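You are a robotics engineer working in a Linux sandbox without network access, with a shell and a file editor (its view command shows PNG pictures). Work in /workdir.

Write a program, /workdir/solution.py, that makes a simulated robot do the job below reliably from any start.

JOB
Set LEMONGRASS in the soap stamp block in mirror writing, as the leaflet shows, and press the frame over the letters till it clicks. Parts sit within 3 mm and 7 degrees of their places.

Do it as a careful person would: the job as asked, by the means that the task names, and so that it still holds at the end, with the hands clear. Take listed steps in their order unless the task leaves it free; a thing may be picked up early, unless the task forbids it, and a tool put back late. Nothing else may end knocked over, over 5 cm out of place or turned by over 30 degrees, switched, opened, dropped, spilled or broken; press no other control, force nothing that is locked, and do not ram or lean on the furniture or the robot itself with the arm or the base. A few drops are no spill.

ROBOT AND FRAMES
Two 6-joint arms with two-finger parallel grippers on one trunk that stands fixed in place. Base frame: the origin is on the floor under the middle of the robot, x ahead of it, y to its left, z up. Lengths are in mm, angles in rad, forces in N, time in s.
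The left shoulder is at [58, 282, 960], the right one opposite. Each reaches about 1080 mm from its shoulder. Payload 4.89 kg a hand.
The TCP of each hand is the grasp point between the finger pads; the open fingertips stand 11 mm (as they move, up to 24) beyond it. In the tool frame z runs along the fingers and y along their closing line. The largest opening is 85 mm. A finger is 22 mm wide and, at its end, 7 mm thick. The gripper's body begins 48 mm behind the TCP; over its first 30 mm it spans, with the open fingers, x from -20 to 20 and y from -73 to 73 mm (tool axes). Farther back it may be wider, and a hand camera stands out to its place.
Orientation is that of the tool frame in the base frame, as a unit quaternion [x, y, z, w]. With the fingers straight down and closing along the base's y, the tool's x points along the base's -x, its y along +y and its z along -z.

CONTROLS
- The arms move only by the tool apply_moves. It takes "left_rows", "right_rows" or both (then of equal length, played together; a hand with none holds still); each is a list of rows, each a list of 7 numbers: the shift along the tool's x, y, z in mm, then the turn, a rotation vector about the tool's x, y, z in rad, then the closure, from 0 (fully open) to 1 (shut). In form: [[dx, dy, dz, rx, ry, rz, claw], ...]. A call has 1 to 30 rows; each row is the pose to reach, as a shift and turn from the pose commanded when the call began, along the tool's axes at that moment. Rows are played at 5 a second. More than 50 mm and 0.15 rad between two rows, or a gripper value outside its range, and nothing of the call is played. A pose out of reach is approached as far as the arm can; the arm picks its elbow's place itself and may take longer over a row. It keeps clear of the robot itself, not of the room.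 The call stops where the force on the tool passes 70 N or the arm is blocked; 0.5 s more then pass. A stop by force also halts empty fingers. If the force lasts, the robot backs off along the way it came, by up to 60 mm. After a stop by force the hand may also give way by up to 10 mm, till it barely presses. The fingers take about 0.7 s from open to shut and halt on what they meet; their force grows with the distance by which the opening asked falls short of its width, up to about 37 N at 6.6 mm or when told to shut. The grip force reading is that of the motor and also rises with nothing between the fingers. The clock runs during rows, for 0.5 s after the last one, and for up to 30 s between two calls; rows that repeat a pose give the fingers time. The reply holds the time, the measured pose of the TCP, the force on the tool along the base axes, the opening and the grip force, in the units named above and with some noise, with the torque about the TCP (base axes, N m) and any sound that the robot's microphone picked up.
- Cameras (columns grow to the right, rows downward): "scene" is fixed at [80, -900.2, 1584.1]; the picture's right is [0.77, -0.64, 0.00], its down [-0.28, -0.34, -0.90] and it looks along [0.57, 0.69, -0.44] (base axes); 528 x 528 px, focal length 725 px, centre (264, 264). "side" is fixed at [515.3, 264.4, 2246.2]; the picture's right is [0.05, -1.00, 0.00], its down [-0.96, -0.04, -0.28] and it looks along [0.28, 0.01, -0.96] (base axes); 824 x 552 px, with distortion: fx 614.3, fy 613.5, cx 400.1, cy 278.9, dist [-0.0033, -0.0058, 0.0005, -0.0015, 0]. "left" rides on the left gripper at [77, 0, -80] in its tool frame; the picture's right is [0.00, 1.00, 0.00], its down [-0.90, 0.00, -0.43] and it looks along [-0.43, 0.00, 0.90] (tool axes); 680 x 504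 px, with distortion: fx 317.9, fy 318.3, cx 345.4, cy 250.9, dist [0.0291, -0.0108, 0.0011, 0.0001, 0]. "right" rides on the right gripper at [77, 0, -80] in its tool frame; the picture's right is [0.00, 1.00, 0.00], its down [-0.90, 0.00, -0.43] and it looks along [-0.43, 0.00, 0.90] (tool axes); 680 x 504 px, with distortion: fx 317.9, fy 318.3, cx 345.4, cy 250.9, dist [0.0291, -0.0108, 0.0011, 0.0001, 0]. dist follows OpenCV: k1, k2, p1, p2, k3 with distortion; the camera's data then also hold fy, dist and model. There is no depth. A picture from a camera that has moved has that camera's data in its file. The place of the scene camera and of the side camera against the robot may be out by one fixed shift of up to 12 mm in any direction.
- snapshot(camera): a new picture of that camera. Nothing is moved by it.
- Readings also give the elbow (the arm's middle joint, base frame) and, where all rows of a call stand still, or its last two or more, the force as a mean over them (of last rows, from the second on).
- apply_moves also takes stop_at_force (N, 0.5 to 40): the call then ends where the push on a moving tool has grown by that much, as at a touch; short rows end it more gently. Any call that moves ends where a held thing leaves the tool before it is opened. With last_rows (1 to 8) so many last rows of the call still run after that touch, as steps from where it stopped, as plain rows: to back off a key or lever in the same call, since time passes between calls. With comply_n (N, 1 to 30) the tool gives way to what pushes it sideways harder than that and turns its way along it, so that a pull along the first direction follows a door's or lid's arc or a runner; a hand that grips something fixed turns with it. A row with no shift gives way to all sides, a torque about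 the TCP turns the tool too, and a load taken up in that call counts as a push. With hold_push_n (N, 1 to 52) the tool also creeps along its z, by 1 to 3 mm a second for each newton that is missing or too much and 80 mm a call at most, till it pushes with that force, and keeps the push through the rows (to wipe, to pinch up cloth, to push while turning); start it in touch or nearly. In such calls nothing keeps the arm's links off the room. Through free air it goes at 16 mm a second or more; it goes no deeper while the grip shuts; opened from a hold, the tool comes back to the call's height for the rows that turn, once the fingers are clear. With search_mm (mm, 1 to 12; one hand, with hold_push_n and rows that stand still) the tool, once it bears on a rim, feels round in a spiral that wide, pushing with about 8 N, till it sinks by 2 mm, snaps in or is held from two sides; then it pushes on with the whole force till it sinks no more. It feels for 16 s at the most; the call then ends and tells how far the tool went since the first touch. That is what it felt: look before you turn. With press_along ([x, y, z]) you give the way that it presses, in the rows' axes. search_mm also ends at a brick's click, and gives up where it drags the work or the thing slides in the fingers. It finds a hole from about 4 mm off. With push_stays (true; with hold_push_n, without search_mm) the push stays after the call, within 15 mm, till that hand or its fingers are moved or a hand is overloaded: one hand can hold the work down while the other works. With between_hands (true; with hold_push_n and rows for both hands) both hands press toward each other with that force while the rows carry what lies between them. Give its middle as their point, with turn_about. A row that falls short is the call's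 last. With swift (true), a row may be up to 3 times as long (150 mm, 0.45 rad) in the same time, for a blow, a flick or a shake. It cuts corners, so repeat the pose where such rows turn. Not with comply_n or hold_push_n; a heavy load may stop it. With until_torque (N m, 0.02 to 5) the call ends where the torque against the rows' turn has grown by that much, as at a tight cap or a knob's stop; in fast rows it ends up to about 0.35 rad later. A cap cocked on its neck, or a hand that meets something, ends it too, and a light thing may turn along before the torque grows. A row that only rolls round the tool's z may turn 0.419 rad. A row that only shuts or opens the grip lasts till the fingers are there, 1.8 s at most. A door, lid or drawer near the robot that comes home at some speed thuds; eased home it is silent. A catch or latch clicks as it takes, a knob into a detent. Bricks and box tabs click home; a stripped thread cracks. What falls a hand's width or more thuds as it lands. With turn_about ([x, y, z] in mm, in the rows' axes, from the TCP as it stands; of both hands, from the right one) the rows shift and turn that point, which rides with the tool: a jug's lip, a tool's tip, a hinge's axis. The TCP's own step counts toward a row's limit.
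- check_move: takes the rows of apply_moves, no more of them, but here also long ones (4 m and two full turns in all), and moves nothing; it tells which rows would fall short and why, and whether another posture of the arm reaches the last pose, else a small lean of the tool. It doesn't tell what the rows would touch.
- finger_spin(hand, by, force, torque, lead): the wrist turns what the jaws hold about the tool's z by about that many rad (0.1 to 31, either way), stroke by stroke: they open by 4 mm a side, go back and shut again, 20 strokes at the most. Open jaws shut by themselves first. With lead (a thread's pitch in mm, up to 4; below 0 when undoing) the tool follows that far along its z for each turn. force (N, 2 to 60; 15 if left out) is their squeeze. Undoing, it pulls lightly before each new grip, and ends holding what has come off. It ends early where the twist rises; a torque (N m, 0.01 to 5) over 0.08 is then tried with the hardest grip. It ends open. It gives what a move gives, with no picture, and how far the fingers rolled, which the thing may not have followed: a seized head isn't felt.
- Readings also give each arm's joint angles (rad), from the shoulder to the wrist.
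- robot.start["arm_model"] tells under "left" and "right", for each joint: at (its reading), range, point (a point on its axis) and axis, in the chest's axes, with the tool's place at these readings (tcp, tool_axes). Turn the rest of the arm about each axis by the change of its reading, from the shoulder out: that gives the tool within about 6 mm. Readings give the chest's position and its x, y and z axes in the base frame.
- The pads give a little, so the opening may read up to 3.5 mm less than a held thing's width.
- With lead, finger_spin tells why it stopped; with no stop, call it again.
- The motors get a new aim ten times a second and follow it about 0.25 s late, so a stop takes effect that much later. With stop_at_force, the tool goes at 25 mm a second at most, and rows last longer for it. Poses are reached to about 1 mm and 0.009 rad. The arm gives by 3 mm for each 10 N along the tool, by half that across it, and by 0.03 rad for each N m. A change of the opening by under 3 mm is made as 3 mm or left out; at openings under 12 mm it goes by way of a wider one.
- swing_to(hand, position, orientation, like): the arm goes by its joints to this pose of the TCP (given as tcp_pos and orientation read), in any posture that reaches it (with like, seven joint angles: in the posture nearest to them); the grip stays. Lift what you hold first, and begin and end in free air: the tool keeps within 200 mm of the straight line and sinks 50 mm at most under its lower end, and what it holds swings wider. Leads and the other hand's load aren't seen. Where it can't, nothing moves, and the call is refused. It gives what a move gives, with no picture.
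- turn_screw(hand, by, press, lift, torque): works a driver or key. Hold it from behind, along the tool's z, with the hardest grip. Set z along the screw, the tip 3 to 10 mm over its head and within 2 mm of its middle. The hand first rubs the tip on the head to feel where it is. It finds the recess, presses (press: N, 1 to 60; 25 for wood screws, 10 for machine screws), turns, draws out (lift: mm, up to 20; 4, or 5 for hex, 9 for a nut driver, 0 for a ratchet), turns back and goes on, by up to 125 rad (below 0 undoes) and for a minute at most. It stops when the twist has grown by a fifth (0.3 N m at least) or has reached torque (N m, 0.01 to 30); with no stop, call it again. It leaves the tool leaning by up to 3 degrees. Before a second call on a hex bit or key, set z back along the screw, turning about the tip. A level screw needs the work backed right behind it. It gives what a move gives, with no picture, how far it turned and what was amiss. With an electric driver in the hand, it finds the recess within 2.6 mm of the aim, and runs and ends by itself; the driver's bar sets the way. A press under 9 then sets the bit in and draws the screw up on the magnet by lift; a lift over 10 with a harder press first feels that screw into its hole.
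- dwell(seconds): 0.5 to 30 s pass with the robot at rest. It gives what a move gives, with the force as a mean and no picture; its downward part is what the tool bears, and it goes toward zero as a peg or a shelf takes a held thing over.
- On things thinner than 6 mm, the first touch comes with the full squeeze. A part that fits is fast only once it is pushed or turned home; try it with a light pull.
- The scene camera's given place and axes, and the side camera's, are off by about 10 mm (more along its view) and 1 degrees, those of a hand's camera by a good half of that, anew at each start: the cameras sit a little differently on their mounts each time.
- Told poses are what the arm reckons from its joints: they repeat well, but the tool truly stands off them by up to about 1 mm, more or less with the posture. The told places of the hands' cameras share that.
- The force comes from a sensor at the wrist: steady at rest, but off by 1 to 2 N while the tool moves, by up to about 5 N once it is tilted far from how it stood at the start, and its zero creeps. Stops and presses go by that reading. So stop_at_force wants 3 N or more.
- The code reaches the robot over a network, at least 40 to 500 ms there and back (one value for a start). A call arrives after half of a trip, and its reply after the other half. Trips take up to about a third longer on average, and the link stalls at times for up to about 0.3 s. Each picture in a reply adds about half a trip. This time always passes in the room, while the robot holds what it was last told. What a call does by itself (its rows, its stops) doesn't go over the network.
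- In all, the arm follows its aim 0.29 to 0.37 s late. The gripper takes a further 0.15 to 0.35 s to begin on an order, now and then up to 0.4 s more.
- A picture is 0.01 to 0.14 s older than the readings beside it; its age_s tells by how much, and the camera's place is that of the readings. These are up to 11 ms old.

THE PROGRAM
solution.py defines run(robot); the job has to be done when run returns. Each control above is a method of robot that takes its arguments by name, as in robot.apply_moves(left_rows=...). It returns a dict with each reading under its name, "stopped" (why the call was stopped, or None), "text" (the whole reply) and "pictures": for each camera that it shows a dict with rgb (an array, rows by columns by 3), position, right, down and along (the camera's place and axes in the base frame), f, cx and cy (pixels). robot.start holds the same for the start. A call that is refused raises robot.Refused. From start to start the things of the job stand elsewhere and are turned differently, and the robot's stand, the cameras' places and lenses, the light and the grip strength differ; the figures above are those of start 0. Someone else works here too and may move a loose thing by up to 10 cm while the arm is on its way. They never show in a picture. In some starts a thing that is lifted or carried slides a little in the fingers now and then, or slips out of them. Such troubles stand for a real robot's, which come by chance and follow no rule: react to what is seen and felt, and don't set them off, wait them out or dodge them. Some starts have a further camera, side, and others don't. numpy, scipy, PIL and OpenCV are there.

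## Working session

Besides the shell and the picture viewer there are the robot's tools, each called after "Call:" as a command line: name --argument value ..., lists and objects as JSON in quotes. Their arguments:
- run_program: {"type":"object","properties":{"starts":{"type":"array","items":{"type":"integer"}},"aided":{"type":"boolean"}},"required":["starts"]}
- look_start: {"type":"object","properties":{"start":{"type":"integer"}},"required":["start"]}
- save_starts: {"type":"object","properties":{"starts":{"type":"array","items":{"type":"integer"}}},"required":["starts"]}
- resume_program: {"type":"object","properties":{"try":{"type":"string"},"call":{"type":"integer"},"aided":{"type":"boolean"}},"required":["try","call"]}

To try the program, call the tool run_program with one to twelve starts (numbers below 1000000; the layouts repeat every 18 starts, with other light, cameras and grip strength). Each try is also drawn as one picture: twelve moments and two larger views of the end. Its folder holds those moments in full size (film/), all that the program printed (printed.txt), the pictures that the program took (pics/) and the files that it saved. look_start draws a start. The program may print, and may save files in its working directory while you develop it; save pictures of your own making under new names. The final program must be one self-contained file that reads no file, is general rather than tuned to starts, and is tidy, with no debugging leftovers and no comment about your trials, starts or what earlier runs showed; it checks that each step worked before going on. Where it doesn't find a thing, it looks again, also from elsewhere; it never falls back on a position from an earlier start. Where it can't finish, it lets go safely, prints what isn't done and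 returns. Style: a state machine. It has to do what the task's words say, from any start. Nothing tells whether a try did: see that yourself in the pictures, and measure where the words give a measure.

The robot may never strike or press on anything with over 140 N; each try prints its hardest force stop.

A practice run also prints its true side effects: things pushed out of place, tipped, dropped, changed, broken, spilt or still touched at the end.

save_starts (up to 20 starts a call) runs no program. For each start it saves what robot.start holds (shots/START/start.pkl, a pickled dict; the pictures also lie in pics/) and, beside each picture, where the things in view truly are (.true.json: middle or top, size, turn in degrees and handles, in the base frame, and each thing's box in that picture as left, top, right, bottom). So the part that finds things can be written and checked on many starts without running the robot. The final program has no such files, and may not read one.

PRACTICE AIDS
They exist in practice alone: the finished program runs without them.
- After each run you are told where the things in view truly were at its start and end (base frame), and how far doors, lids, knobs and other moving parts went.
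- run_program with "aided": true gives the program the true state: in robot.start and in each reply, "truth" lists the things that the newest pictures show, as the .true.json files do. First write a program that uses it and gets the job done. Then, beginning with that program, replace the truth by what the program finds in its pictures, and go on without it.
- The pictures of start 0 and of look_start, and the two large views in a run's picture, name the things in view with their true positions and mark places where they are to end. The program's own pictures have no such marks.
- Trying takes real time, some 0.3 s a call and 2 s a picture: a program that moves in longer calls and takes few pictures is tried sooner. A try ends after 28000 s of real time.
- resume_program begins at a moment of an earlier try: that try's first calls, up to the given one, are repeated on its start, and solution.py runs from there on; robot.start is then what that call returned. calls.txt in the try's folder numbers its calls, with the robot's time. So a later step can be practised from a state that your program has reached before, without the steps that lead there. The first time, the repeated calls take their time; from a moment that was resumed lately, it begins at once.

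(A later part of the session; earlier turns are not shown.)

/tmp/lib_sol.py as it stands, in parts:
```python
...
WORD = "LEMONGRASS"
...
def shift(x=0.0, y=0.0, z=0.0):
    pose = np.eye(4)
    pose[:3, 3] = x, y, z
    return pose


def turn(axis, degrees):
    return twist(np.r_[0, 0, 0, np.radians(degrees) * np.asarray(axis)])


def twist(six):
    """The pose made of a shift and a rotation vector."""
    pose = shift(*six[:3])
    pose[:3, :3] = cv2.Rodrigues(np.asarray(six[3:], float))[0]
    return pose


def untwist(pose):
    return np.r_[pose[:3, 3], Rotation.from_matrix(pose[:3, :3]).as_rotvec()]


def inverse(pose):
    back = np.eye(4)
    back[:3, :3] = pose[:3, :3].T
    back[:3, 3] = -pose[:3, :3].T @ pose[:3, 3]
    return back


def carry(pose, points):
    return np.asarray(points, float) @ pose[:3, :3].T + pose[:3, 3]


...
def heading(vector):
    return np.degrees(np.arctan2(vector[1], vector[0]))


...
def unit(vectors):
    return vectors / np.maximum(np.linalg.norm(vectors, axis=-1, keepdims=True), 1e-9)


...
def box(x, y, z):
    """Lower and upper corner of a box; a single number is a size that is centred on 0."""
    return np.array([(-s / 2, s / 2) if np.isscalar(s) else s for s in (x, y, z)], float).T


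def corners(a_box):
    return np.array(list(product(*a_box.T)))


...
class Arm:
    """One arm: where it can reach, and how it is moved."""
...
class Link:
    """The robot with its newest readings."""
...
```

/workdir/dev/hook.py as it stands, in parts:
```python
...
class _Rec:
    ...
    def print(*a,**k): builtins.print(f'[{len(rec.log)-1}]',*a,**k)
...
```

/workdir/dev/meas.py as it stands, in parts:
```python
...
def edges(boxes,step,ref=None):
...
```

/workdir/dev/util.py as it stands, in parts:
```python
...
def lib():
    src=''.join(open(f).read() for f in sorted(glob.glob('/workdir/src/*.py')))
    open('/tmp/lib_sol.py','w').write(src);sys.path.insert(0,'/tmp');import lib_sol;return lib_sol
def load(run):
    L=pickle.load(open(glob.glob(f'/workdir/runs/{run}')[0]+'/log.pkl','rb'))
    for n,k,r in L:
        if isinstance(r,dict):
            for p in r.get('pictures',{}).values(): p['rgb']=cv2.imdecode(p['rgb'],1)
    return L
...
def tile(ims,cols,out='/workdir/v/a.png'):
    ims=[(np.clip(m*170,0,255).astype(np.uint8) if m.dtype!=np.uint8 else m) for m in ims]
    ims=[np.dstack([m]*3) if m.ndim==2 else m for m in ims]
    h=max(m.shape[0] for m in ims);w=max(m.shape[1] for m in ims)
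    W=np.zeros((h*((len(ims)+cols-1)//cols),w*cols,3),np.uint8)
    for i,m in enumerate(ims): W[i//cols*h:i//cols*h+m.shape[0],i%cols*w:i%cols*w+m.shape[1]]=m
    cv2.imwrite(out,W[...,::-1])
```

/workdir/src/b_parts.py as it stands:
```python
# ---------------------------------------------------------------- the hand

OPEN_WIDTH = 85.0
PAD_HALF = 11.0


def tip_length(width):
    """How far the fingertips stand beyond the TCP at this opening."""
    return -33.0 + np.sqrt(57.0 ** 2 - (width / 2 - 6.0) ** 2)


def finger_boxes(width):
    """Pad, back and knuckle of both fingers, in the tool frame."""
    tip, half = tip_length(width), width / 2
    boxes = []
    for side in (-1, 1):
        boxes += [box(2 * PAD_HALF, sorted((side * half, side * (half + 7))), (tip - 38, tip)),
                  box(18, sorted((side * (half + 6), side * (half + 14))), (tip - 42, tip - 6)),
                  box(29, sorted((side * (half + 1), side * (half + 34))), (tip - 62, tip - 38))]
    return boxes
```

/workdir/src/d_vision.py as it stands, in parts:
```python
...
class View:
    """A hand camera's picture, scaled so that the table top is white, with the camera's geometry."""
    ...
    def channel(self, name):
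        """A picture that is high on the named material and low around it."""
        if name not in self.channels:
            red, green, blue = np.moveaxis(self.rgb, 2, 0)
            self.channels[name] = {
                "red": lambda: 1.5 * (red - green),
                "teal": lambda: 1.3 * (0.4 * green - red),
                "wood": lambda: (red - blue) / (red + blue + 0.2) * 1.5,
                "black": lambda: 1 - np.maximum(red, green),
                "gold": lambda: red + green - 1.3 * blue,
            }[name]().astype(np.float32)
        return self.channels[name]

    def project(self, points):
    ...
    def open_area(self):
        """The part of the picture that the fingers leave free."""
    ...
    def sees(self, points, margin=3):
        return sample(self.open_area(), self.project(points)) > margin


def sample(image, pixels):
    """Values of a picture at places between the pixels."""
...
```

View /workdir/v/a.png

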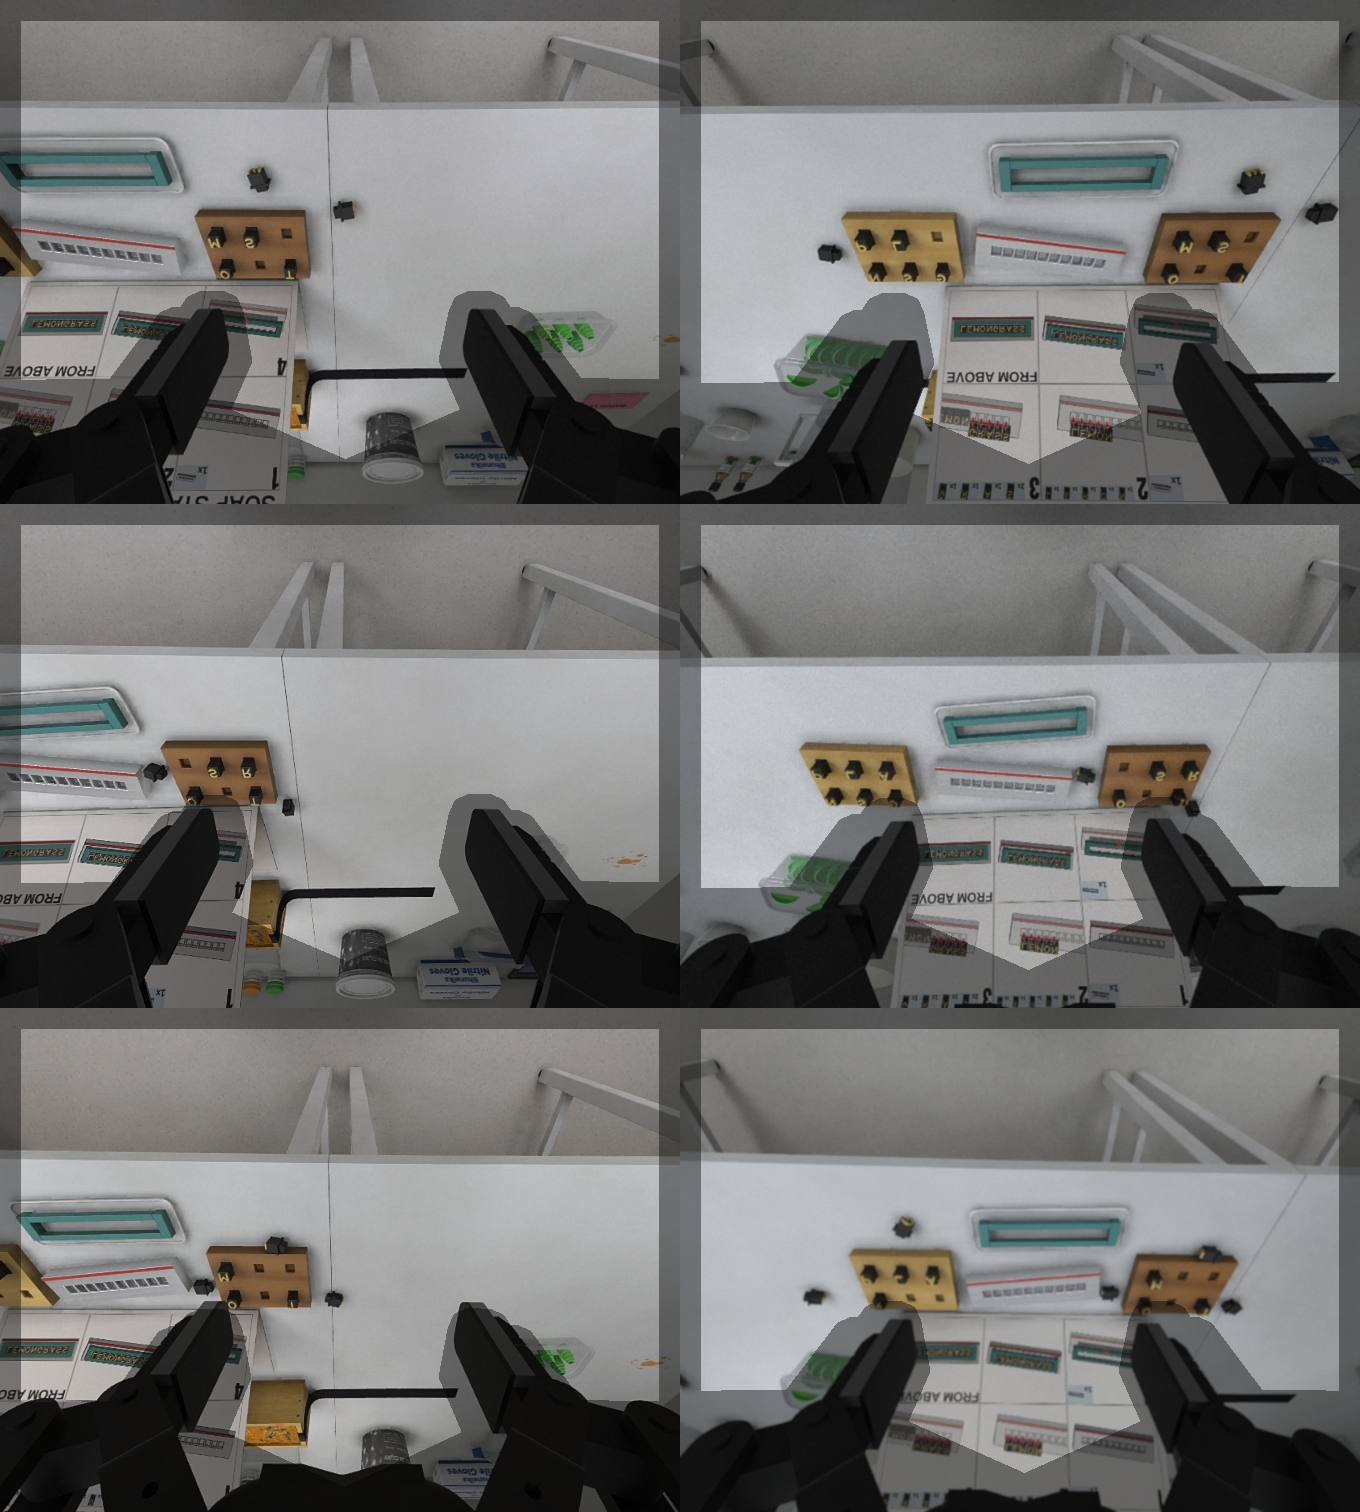

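```bash
cd /workdir; sed -i 's/"teal": lambda: 1.3 \* (0.4 \* green - red)/"teal": lambda: 2.5 * (green - red)/' src/d_vision.py; cat >> src/b_parts.py <<'E'
# ---------------------------------------------------------------- the parts


class Model:
    """A part made of boxes of one material, with points along their edges; covers hide edges."""

    def __init__(self, material, step, boxes, covers=()):
        self.material, self.boxes = material, np.array(boxes)
        self.solid = np.array([*boxes, *covers])
        points, ways = [], []
        for (low, high), axis in product(self.boxes, range(3)):
            count = int((high[axis] - low[axis]) / step + 0.5)
            others = [(axis + 1) % 3, (axis + 2) % 3]
            for first, second in product((low, high), repeat=2):
                edge = np.zeros((count, 3))
                edge[:, axis] = low[axis] + (high[axis] - low[axis]) * (np.arange(count) + 0.5) / max(count, 1)
                edge[:, others] = first[others[0]], second[others[1]]
                points.append(edge)
                ways.append(np.tile(np.eye(3)[axis], (count, 1)))
        self.points, self.ways = np.vstack(points), np.vstack(ways)
        self.corners = np.vstack([corners(a_box) for a_box in self.solid])


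# A letter's origin is under its peg; x runs along the row and y to the top of the glyph.
PEG_TOP, FLANGE_TOP, BODY_TOP, GLYPH_TOP = 7.5, 10.5, 25.3, 27.6
LETTER_MIDDLE = shift(z=14)
LETTER = Model("black", 1.5,
               [box(9.4, 13.7, (0, PEG_TOP)), box(14.6, 23.7, (PEG_TOP, FLANGE_TOP)),
                box(14.6, 17.7, (FLANGE_TOP, BODY_TOP))],
               [box(11.5, 15.5, (BODY_TOP, GLYPH_TOP))])

# The block's origin is the middle of its top, with the red stripe toward -y and the first socket toward +x.
PITCH, BLOCK_HEIGHT = 16.0, 20.0
BLOCK_BOX = box(200, 56, (-BLOCK_HEIGHT, 0))
STRIPE = Model("red", 1.7, [box(199.8, (-27, -22), (-0.1, 0))])

# The frame's origin is the middle of its underside; it lies on the floor of its tray.
FRAME_HEIGHT, FRAME_WIDTH, TRAY_FLOOR = 12.3, 38.0, 4.0
FRAME = Model("teal", 3.0,
              [box(185.7, y, (2.5, FRAME_HEIGHT)) for y in ((-18.9, -9.9), (9.9, 18.9))]
              + [box(x, 37.8, (0, FRAME_HEIGHT)) for x in ((-92.85, -80.45), (80.45, 92.85))])
TRAY_BOX = box(214, 74, (-TRAY_FLOOR, 3.5))

# A holder's origin is the middle of its top.
HOLDER_HEIGHT = 18.0
HOLDER = Model("wood", 4.0, [box(140, 110, (-HOLDER_HEIGHT, 0))])
HOLDER_SLOTS = list(product((-45, 0, 45), (-28, 28)))


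def socket(index):
    """Pose of a seated letter in the block's frame."""
    return shift(PITCH * ((len(WORD) - 1) / 2 - index), 0, -PEG_TOP)


E
cat >> src/d_vision.py <<'E'
def first_hit(origin, rays, boxes):
    """For each ray, the multiple of it at which it first meets one of the boxes."""
    slopes = 1 / np.where(abs(rays) < 1e-9, 1e-9, rays)[:, None]
    lows, highs = (boxes[:, 0] - origin) * slopes, (boxes[:, 1] - origin) * slopes
    near, far = np.minimum(lows, highs).max(-1), np.maximum(lows, highs).min(-1)
    return np.where((near < far) & (near > 0), near, np.inf).min(1)


def outline(model, pose, view, others=()):
    """Visible points of a part's outline: in space, in the picture, and the outward direction there."""
    camera = view.camera[:3, 3]
    eye = carry(inverse(pose), camera)
    rays = model.points - eye
    sideways = 0.25 * unit(np.cross(rays, model.ways))
    one, other = (np.isfinite(first_hit(eye, rays + way * sideways, model.solid)) for way in (1, -1))
    keep = one != other
    keep[keep] = first_hit(eye, rays[keep], model.solid) > 0.99
    outward = np.where(one[:, None], -sideways, sideways)[keep] @ pose[:3, :3].T
    points, ways = carry(pose, model.points[keep]), model.ways[keep] @ pose[:3, :3].T
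    pixels = view.project(points)
    normals = unit((view.project(points + 0.1 * ways) - pixels)[:, ::-1] * (1, -1))
    normals *= np.sign(((view.project(points + outward) - pixels) * normals).sum(1))[:, None]
    keep = sample(view.open_area(), pixels) > 1.5
    for boxes, place in others:
        back = inverse(place)
        eye = carry(back, camera)
        keep &= first_hit(eye, carry(back, points + 2 * outward) - eye, boxes) > 0.99
    return points[keep], pixels[keep], normals[keep]


def edge_offsets(image, pixels, normals, reach):
    """How far along each normal the picture falls most steeply, and how steeply."""
    steps = np.arange(-reach - 1, reach + 1.1, 0.5)
    line = pixels[:, None] + normals[:, None] * steps[:, None]
    along = (normals[:, ::-1] * (1, -1))[:, None]
    profile = sum(sample(image, line + way * along) for way in (-1, 0, 1)) / 3
    fall, steps = profile[:, :-4] - profile[:, 4:], steps[2:-2]
    best = (fall * np.exp(-0.3 * (steps / reach) ** 2)).argmax(1).clip(1, len(steps) - 2)
    rows = np.arange(len(best))
    before, peak, after = fall[rows, best - 1], fall[rows, best], fall[rows, best + 1]
    fine = (0.5 * (before - after) / np.minimum(before - 2 * peak + after, -1e-6)).clip(-1, 1)
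    return steps[best] + 0.5 * fine, np.where(peak >= np.maximum(before, after) - 0.01, peak, 0)


class Fit:
    """A part's pose as it is fitted, held by a spread (mm and degrees) along the axes of a frame."""

    def __init__(self, model, pose, spread, axes=None, others=()):
        self.model, self.first, self.others = model, pose, others
        self.axes = shift(*pose[:3, 3]) if axes is None else axes
        self.stiffness = 1 / np.maximum(np.r_[spread[:3], np.radians(spread[3:])], 1e-6) ** 2
        self.change = np.zeros(6)
        self.score, self.count = 0.0, 0

    @property
    def pose(self):
        return self.axes @ twist(self.change) @ inverse(self.axes) @ self.first


CAMERA_STIFFNESS = 1 / np.r_[5, 5, 5, 0.015, 0.015, 0.015] ** 2
EDGE_CONTRAST = 0.06


def adjust(fits, views, reaches, camera_of=None):
    """Move the parts, and one arm's camera if given, till their outlines lie on the pictures' edges."""
    size = 6 * len(fits)
    for reach in reaches:
        matrix, vector = np.zeros((size + 6, size + 6)), np.zeros(size + 6)
        for index, fit in enumerate(fits):
            columns = np.r_[6 * index:6 * index + 6, size:size + 6]
            pose, good, fit.count = fit.pose, 0, 0
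            for view in views:
                points, pixels, normals = outline(fit.model, pose, view, fit.others)
                if len(points) < 3:
                    continue
                offsets, falls = edge_offsets(view.channel(fit.model.material), pixels, normals, reach)
                slopes = np.stack([((view.project(points + 0.1 * way) - pixels) * normals).sum(1) * 10
                                   for way in (X, Y, Z)], 1)
                rows = np.hstack([leverage(fit.axes @ shift(*fit.change[:3]), points, slopes),
                                  -leverage(view.camera, points, slopes)])
                weights = (falls > EDGE_CONTRAST) / (1 + (offsets / (0.3 * reach)) ** 2) / (0.35 * reach) ** 2
                matrix[np.ix_(columns, columns)] += rows.T @ (rows * weights[:, None])
                vector[columns] += rows.T @ (weights * offsets)
                good += ((falls > EDGE_CONTRAST) * np.exp(-0.5 * (offsets / 0.9) ** 2)).sum()
                fit.count += len(points)
            fit.score = good / max(fit.count, 1)
            matrix[columns[:6], columns[:6]] += fit.stiffness
            vector[columns[:6]] -= fit.stiffness * fit.change
        if camera_of:
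            matrix[size:, size:] += np.diag(CAMERA_STIFFNESS)
            vector[size:] -= CAMERA_STIFFNESS * untwist(camera_of.camera_error)
            step = np.linalg.solve(matrix, vector)
            camera_of.camera_error = camera_of.camera_error @ twist(step[size:])
        else:
            step = np.linalg.solve(matrix[:size, :size], vector[:size])
        for index, fit in enumerate(fits):
            fit.change = fit.change + step[6 * index:6 * index + 6]
    return fits


def leverage(axes, points, slopes):
    """How a small shift and turn along these axes moves the points across their edges."""
    return np.hstack([slopes @ axes[:3, :3], np.cross(points - axes[:3, 3], slopes) @ axes[:3, :3]])


def refit(model, pose, views, spread, reaches=(4, 3, 2, 2), **options):
    return adjust([Fit(model, pose, spread, **options)], views, reaches)[0]


E
cat > dev/s2.py <<'E'
from util import *
S=lib();from lib_sol import *
L=load('004_start8') if 0 else pickle.load(open('/workdir/runs/004_start8/log.pkl','rb'))
link=Link(types.SimpleNamespace(start=pickle.load(open('/workdir/shots/8/start.pkl','rb'))));arms={n:Arm(link,n) for n in('left','right')}
V=[]
for l in L: link.reading=l['read'];V.append(View(arms[l['hand']],l['pic']))
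for n,ids in(('right',range(7,25)),('left',range(41,49))):
    F=adjust([Fit(STRIPE,shift(677,28,920)@turn(Z,-91),(20,20,10,0,0,9)),Fit(FRAME,shift(565,43,904)@turn(Z,-85),(20,20,10,0,0,9))],[V[i] for i in ids],(14,10,7,5,3,2,2),arms[n])
    arms[n].calibrated=True
    print(n,untwist(arms[n].camera_error)*[1,1,1,57,57,57],[(f.pose[:3,3],round(heading(f.pose[:3,0]),2),round(f.score,2)) for f in F])
def rect(v,M,xr,yr,sc):
    Xs,Ys=np.meshgrid(np.arange(xr[0],xr[1],1/sc),np.arange(yr[1],yr[0],-1/sc))
    im=(sample(v.rgb,v.project(carry(M,np.stack([Xs,Ys,Xs*0],-1)))).clip(0,1.4)**.7*200).astype(np.uint8)
    return im
if __name__=='__main__':
    ims=[]
    for i,c,yaw in((37,(652,170),-90),(37,(652,215),-90),(37,(652,260),-90),(38,(708,170),-90),(38,(708,215),90),(38,(708,260),-90),(28,(695,-149),95),(26,(647,-243),-85),(26,(640,-154),-85),(26,(703,-238),-85)):
        vs=V[37:41] if i>36 else V[25:29]
        f=refit(LETTER,shift(*c,910.5)@turn(Z,yaw),vs,(3,3,2,0,0,5));print(f.pose[:3,3],round(heading(f.pose[:3,0]),1),round(f.score,2))
        v=max(vs,key=lambda v:unit(v.camera[:3,3]-f.pose[:3,3])[2])
        im=rect(v,f.pose@shift(z=27.3)@np.diag([-1,1,1,1]),(-10,10),(-10,10),14)
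        for k in range(-8,9,2):
            im[int((10-k)*14),::4]=(255,0,0) if k==0 else (0,0,255);im[::4,int((10+k)*14)]=(255,0,0) if k==0 else (0,0,255)
        ims.append(im)
    tile(ims,5)
    best=None
    for x in np.arange(735,765,1.):
        for t in np.arange(50,72,1.):
            M=shift(x,-10,900)@turn(Z,-91)@turn(X,t)
            Xs,Ys=np.meshgrid(np.arange(-60,190,1.5),np.arange(5,90,1.5));P=carry(M,np.stack([Xs,Ys,Xs*0],-1));e=0
            for i,j in((7,12),(10,15),(7,26),(10,14)):
                ok=V[i].sees(P)&V[j].sees(P);e+=abs(sample(V[i].channel('teal'),V[i].project(P))-sample(V[j].channel('teal'),V[j].project(P)))[ok].mean() if ok.sum()>100 else 0
            if best is None or e<best[0]: best=e,x,t,M
    print(best[:3])
    tile([rect(V[i],best[3],(-260,260),(-30,170),2) for i in(7,10)],1,'/workdir/v/b.png')
E
cd dev; python3 s2.py
```

```text
right [ 1.88 -0.68 -4.3  -0.29  0.09  0.78] [(array([676.9 ,  27.71, 919.42]), np.float64(-90.86), np.float64(0.93)), (array([564.17,  42.34, 903.68]), np.float64(-84.67), np.float64(0.69))]
left [ 0.63  4.3   7.01  0.14 -0.25 -0.28] [(array([676.92,  27.92, 920.47]), np.float64(-90.97), np.float64(0.88)), (array([564.  ,  42.68, 904.59]), np.float64(-84.77), np.float64(0.67))]
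[651.84 169.63 910.3 ] -90.0 0.67
[651.9  214.84 910.91] -90.3 0.81
[651.89 259.98 910.77] -89.8 0.83
[708.04 169.63 910.4 ] -90.4 0.77
[708.04 214.78 910.7 ] 89.9 0.75
[708.21 260.03 910.26] -90.1 0.78
[ 695.24 -148.93  909.85] 95.1 0.89
[ 647.32 -243.64  909.67] -84.9 0.89
[ 639.37 -153.9   909.81] -84.7 0.89
[ 703.22 -238.7   909.77] -85.4 0.88
(np.float32(0.09681603), np.float64(764.0), np.float64(61.0))
```

View /workdir/v/a.png

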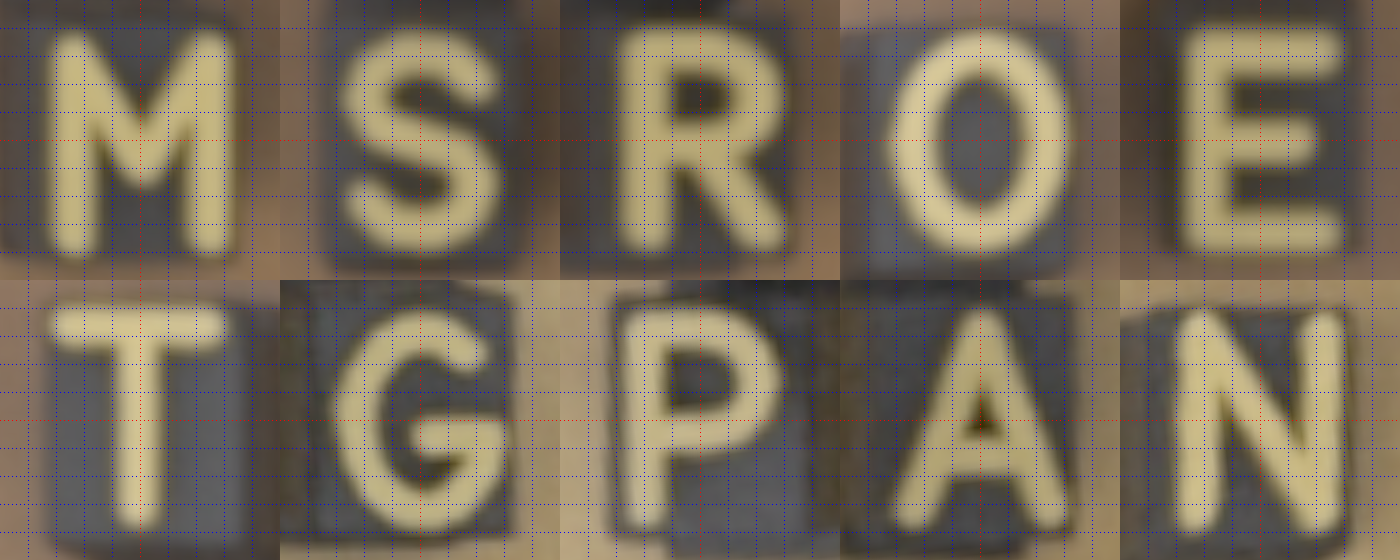

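View /workdir/v/b.png

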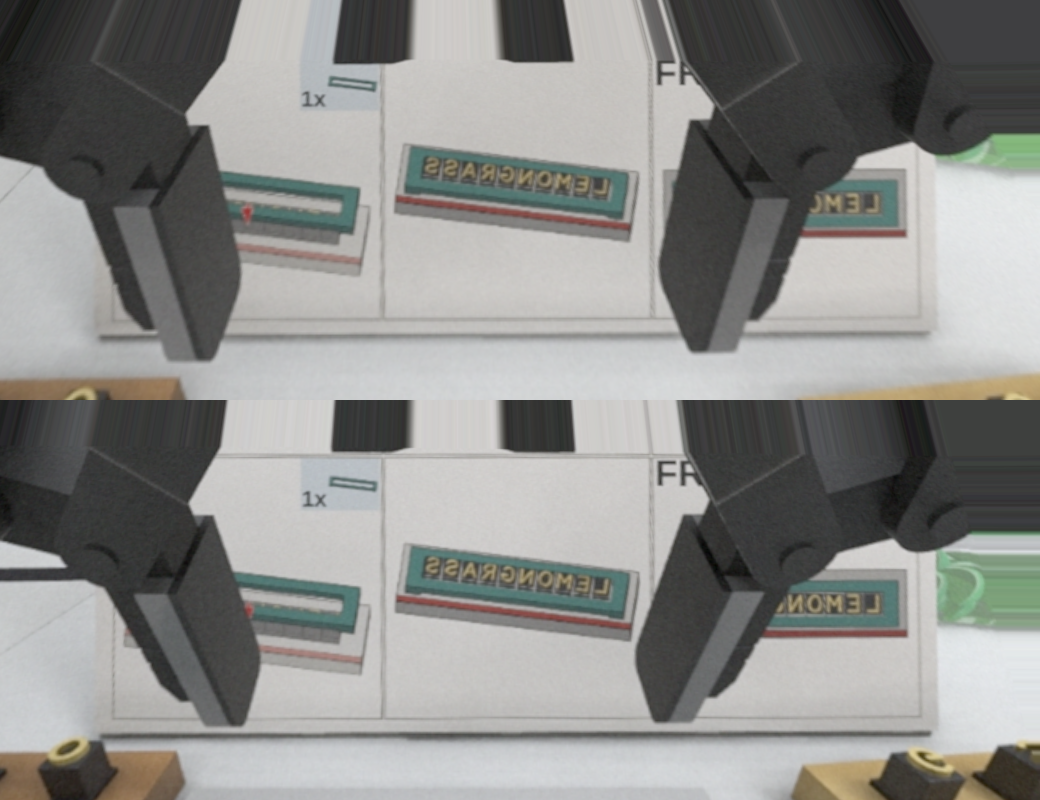

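```bash
cd /workdir; ls -la . src dev runs; cat src/a_head.py src/b_parts.py
```

```text
.:
total 60
drwxr-xr-x  9 agent agent  4096 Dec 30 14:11 .
drwxr-xr-x 22 root  root   4096 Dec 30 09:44 ..
drwxr-xr-x  2 agent agent  4096 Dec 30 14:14 dev
-rw-r--r--  1 agent agent   839 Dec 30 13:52 kin.py
-rw-r--r--  1 agent agent   920 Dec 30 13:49 mont.py
drwxr-xr-x  2 agent agent  4096 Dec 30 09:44 pics
drwxr-xr-x 18 agent agent  4096 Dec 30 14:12 runs
drwxr-xr-x 20 agent agent  4096 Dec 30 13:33 shots
-rw-r--r--  1 agent agent 10288 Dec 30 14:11 solution.py
drwxr-xr-x  2 agent agent  4096 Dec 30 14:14 src
drwxr-xr-x  3 agent agent  4096 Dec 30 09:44 start0
-rw-r--r--  1 agent agent   887 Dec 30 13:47 tab.py
drwxr-xr-x  2 agent agent  4096 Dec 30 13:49 v

dev:
total 60
drwxr-xr-x 2 agent agent 4096 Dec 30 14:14 .
drwxr-xr-x 9 agent agent 4096 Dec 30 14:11 ..
-rw-r--r-- 1 agent agent 1803 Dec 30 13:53 base.py
-rw-r--r-- 1 agent agent  898 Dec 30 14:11 hook.py
-rw-r--r-- 1 agent agent 2807 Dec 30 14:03 m1.py
-rw-r--r-- 1 agent agent 1064 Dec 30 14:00 m2.py
-rw-r--r-- 1 agent agent  716 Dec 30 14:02 m3.py
-rw-r--r-- 1 agent agent  564 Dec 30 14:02 m4.py
-rw-r--r-- 1 agent agent  721 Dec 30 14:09 m5.py
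-rw-r--r-- 1 agent agent 3258 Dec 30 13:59 meas.py
-rw-r--r-- 1 agent agent  972 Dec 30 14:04 par8.pkl
-rw-r--r-- 1 agent agent  233 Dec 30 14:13 s1.py
-rw-r--r-- 1 agent agent 2410 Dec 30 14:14 s2.py
-rw-r--r-- 1 agent agent  492 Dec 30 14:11 t_survey.py
-rw-r--r-- 1 agent agent 1554 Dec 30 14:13 util.py

runs:
total 72
drwxr-xr-x 18 agent agent 4096 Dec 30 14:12 .
drwxr-xr-x  9 agent agent 4096 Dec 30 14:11 ..
drwxr-xr-x  3 agent agent 4096 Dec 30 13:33 002_start1
drwxr-xr-x  4 agent agent 4096 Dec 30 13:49 003_start0
drwxr-xr-x  4 agent agent 4096 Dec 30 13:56 004_start8
drwxr-xr-x  4 agent agent 4096 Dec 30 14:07 005_start8
drwxr-xr-x  4 agent agent 4096 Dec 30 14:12 006_start0
drwxr-xr-x  4 agent agent 4096 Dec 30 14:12 006_start1
drwxr-xr-x  4 agent agent 4096 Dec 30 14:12 006_start11
drwxr-xr-x  4 agent agent 4096 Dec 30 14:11 006_start12
drwxr-xr-x  4 agent agent 4096 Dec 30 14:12 006_start14
drwxr-xr-x  4 agent agent 4096 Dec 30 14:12 006_start15
drwxr-xr-x  4 agent agent 4096 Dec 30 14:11 006_start2
drwxr-xr-x  4 agent agent 4096 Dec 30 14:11 006_start3
drwxr-xr-x  4 agent agent 4096 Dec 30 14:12 006_start4
drwxr-xr-x  4 agent agent 4096 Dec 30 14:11 006_start5
drwxr-xr-x  4 agent agent 4096 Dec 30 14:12 006_start6
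drwxr-xr-x  4 agent agent 4096 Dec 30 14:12 006_start7

src:
total 36
drwxr-xr-x 2 agent agent 4096 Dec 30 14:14 .
drwxr-xr-x 9 agent agent 4096 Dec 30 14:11 ..
-rw-r--r-- 1 agent agent 2208 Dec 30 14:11 a_head.py
-rw-r--r-- 1 agent agent 3269 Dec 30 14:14 b_parts.py
-rw-r--r-- 1 agent agent 6690 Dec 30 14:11 c_arm.py
-rw-r--r-- 1 agent agent 9868 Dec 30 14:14 d_vision.py
"""Set LEMONGRASS in the soap stamp block, in mirror writing, and click the frame over it.

All things are found with the hand cameras by fitting box models to the edges in the pictures.
Lengths are in mm, and a pose is a 4 x 4 matrix in the base frame unless its name says otherwise.
"""
from dataclasses import dataclass
from functools import lru_cache
from itertools import product

import cv2
import numpy as np
from scipy.spatial.transform import Rotation

WORD = "LEMONGRASS"
X, Y, Z = np.eye(3)


class Trouble(Exception):
    """A step did not work; the things have to be looked at anew."""


# ---------------------------------------------------------------- poses


def shift(x=0.0, y=0.0, z=0.0):
    pose = np.eye(4)
    pose[:3, 3] = x, y, z
    return pose


def turn(axis, degrees):
    return twist(np.r_[0, 0, 0, np.radians(degrees) * np.asarray(axis)])


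def twist(six):
    """The pose made of a shift and a rotation vector."""
    pose = shift(*six[:3])
    pose[:3, :3] = cv2.Rodrigues(np.asarray(six[3:], float))[0]
    return pose


def untwist(pose):
    return np.r_[pose[:3, 3], Rotation.from_matrix(pose[:3, :3]).as_rotvec()]


def inverse(pose):
    back = np.eye(4)
    back[:3, :3] = pose[:3, :3].T
    back[:3, 3] = -pose[:3, :3].T @ pose[:3, 3]
    return back


def carry(pose, points):
    return np.asarray(points, float) @ pose[:3, :3].T + pose[:3, 3]


def raised(pose, height):
    return shift(z=height) @ pose


def heading(vector):
    return np.degrees(np.arctan2(vector[1], vector[0]))


def angle(a, b):
    return np.degrees(np.arccos(np.clip(np.dot(a, b), -1, 1)))


def unit(vectors):
    return vectors / np.maximum(np.linalg.norm(vectors, axis=-1, keepdims=True), 1e-9)


def apart(a, b):
    """How far two poses lie from each other, in mm and in degrees."""
    six = untwist(inverse(a) @ b)
    return np.linalg.norm(six[:3]), np.degrees(np.linalg.norm(six[3:]))


def box(x, y, z):
    """Lower and upper corner of a box; a single number is a size that is centred on 0."""
    return np.array([(-s / 2, s / 2) if np.isscalar(s) else s for s in (x, y, z)], float).T


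def corners(a_box):
    return np.array(list(product(*a_box.T)))


DOWN = turn(Y, 180)

# ---------------------------------------------------------------- the hand

OPEN_WIDTH = 85.0
PAD_HALF = 11.0


def tip_length(width):
    """How far the fingertips stand beyond the TCP at this opening."""
    return -33.0 + np.sqrt(57.0 ** 2 - (width / 2 - 6.0) ** 2)


def finger_boxes(width):
    """Pad, back and knuckle of both fingers, in the tool frame."""
    tip, half = tip_length(width), width / 2
    boxes = []
    for side in (-1, 1):
        boxes += [box(2 * PAD_HALF, sorted((side * half, side * (half + 7))), (tip - 38, tip)),
                  box(18, sorted((side * (half + 6), side * (half + 14))), (tip - 42, tip - 6)),
                  box(29, sorted((side * (half + 1), side * (half + 34))), (tip - 62, tip - 38))]
    return boxes


# ---------------------------------------------------------------- the parts


class Model:
    """A part made of boxes of one material, with points along their edges; covers hide edges."""

    def __init__(self, material, step, boxes, covers=()):
        self.material, self.boxes = material, np.array(boxes)
        self.solid = np.array([*boxes, *covers])
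        points, ways = [], []
        for (low, high), axis in product(self.boxes, range(3)):
            count = int((high[axis] - low[axis]) / step + 0.5)
            others = [(axis + 1) % 3, (axis + 2) % 3]
            for first, second in product((low, high), repeat=2):
                edge = np.zeros((count, 3))
                edge[:, axis] = low[axis] + (high[axis] - low[axis]) * (np.arange(count) + 0.5) / max(count, 1)
                edge[:, others] = first[others[0]], second[others[1]]
                points.append(edge)
                ways.append(np.tile(np.eye(3)[axis], (count, 1)))
        self.points, self.ways = np.vstack(points), np.vstack(ways)
        self.corners = np.vstack([corners(a_box) for a_box in self.solid])


# A letter's origin is under its peg; x runs along the row and y to the top of the glyph.
PEG_TOP, FLANGE_TOP, BODY_TOP, GLYPH_TOP = 7.5, 10.5, 25.3, 27.6
LETTER_MIDDLE = shift(z=14)
LETTER = Model("black", 1.5,
               [box(9.4, 13.7, (0, PEG_TOP)), box(14.6, 23.7, (PEG_TOP, FLANGE_TOP)),
                box(14.6, 17.7, (FLANGE_TOP, BODY_TOP))],
               [box(11.5, 15.5, (BODY_TOP, GLYPH_TOP))])

# The block's origin is the middle of its top, with the red stripe toward -y and the first socket toward +x.
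PITCH, BLOCK_HEIGHT = 16.0, 20.0
BLOCK_BOX = box(200, 56, (-BLOCK_HEIGHT, 0))
STRIPE = Model("red", 1.7, [box(199.8, (-27, -22), (-0.1, 0))])

# The frame's origin is the middle of its underside; it lies on the floor of its tray.
FRAME_HEIGHT, FRAME_WIDTH, TRAY_FLOOR = 12.3, 38.0, 4.0
FRAME = Model("teal", 3.0,
              [box(185.7, y, (2.5, FRAME_HEIGHT)) for y in ((-18.9, -9.9), (9.9, 18.9))]
              + [box(x, 37.8, (0, FRAME_HEIGHT)) for x in ((-92.85, -80.45), (80.45, 92.85))])
TRAY_BOX = box(214, 74, (-TRAY_FLOOR, 3.5))

# A holder's origin is the middle of its top.
HOLDER_HEIGHT = 18.0
HOLDER = Model("wood", 4.0, [box(140, 110, (-HOLDER_HEIGHT, 0))])
HOLDER_SLOTS = list(product((-45, 0, 45), (-28, 28)))


def socket(index):
    """Pose of a seated letter in the block's frame."""
    return shift(PITCH * ((len(WORD) - 1) / 2 - index), 0, -PEG_TOP)
```

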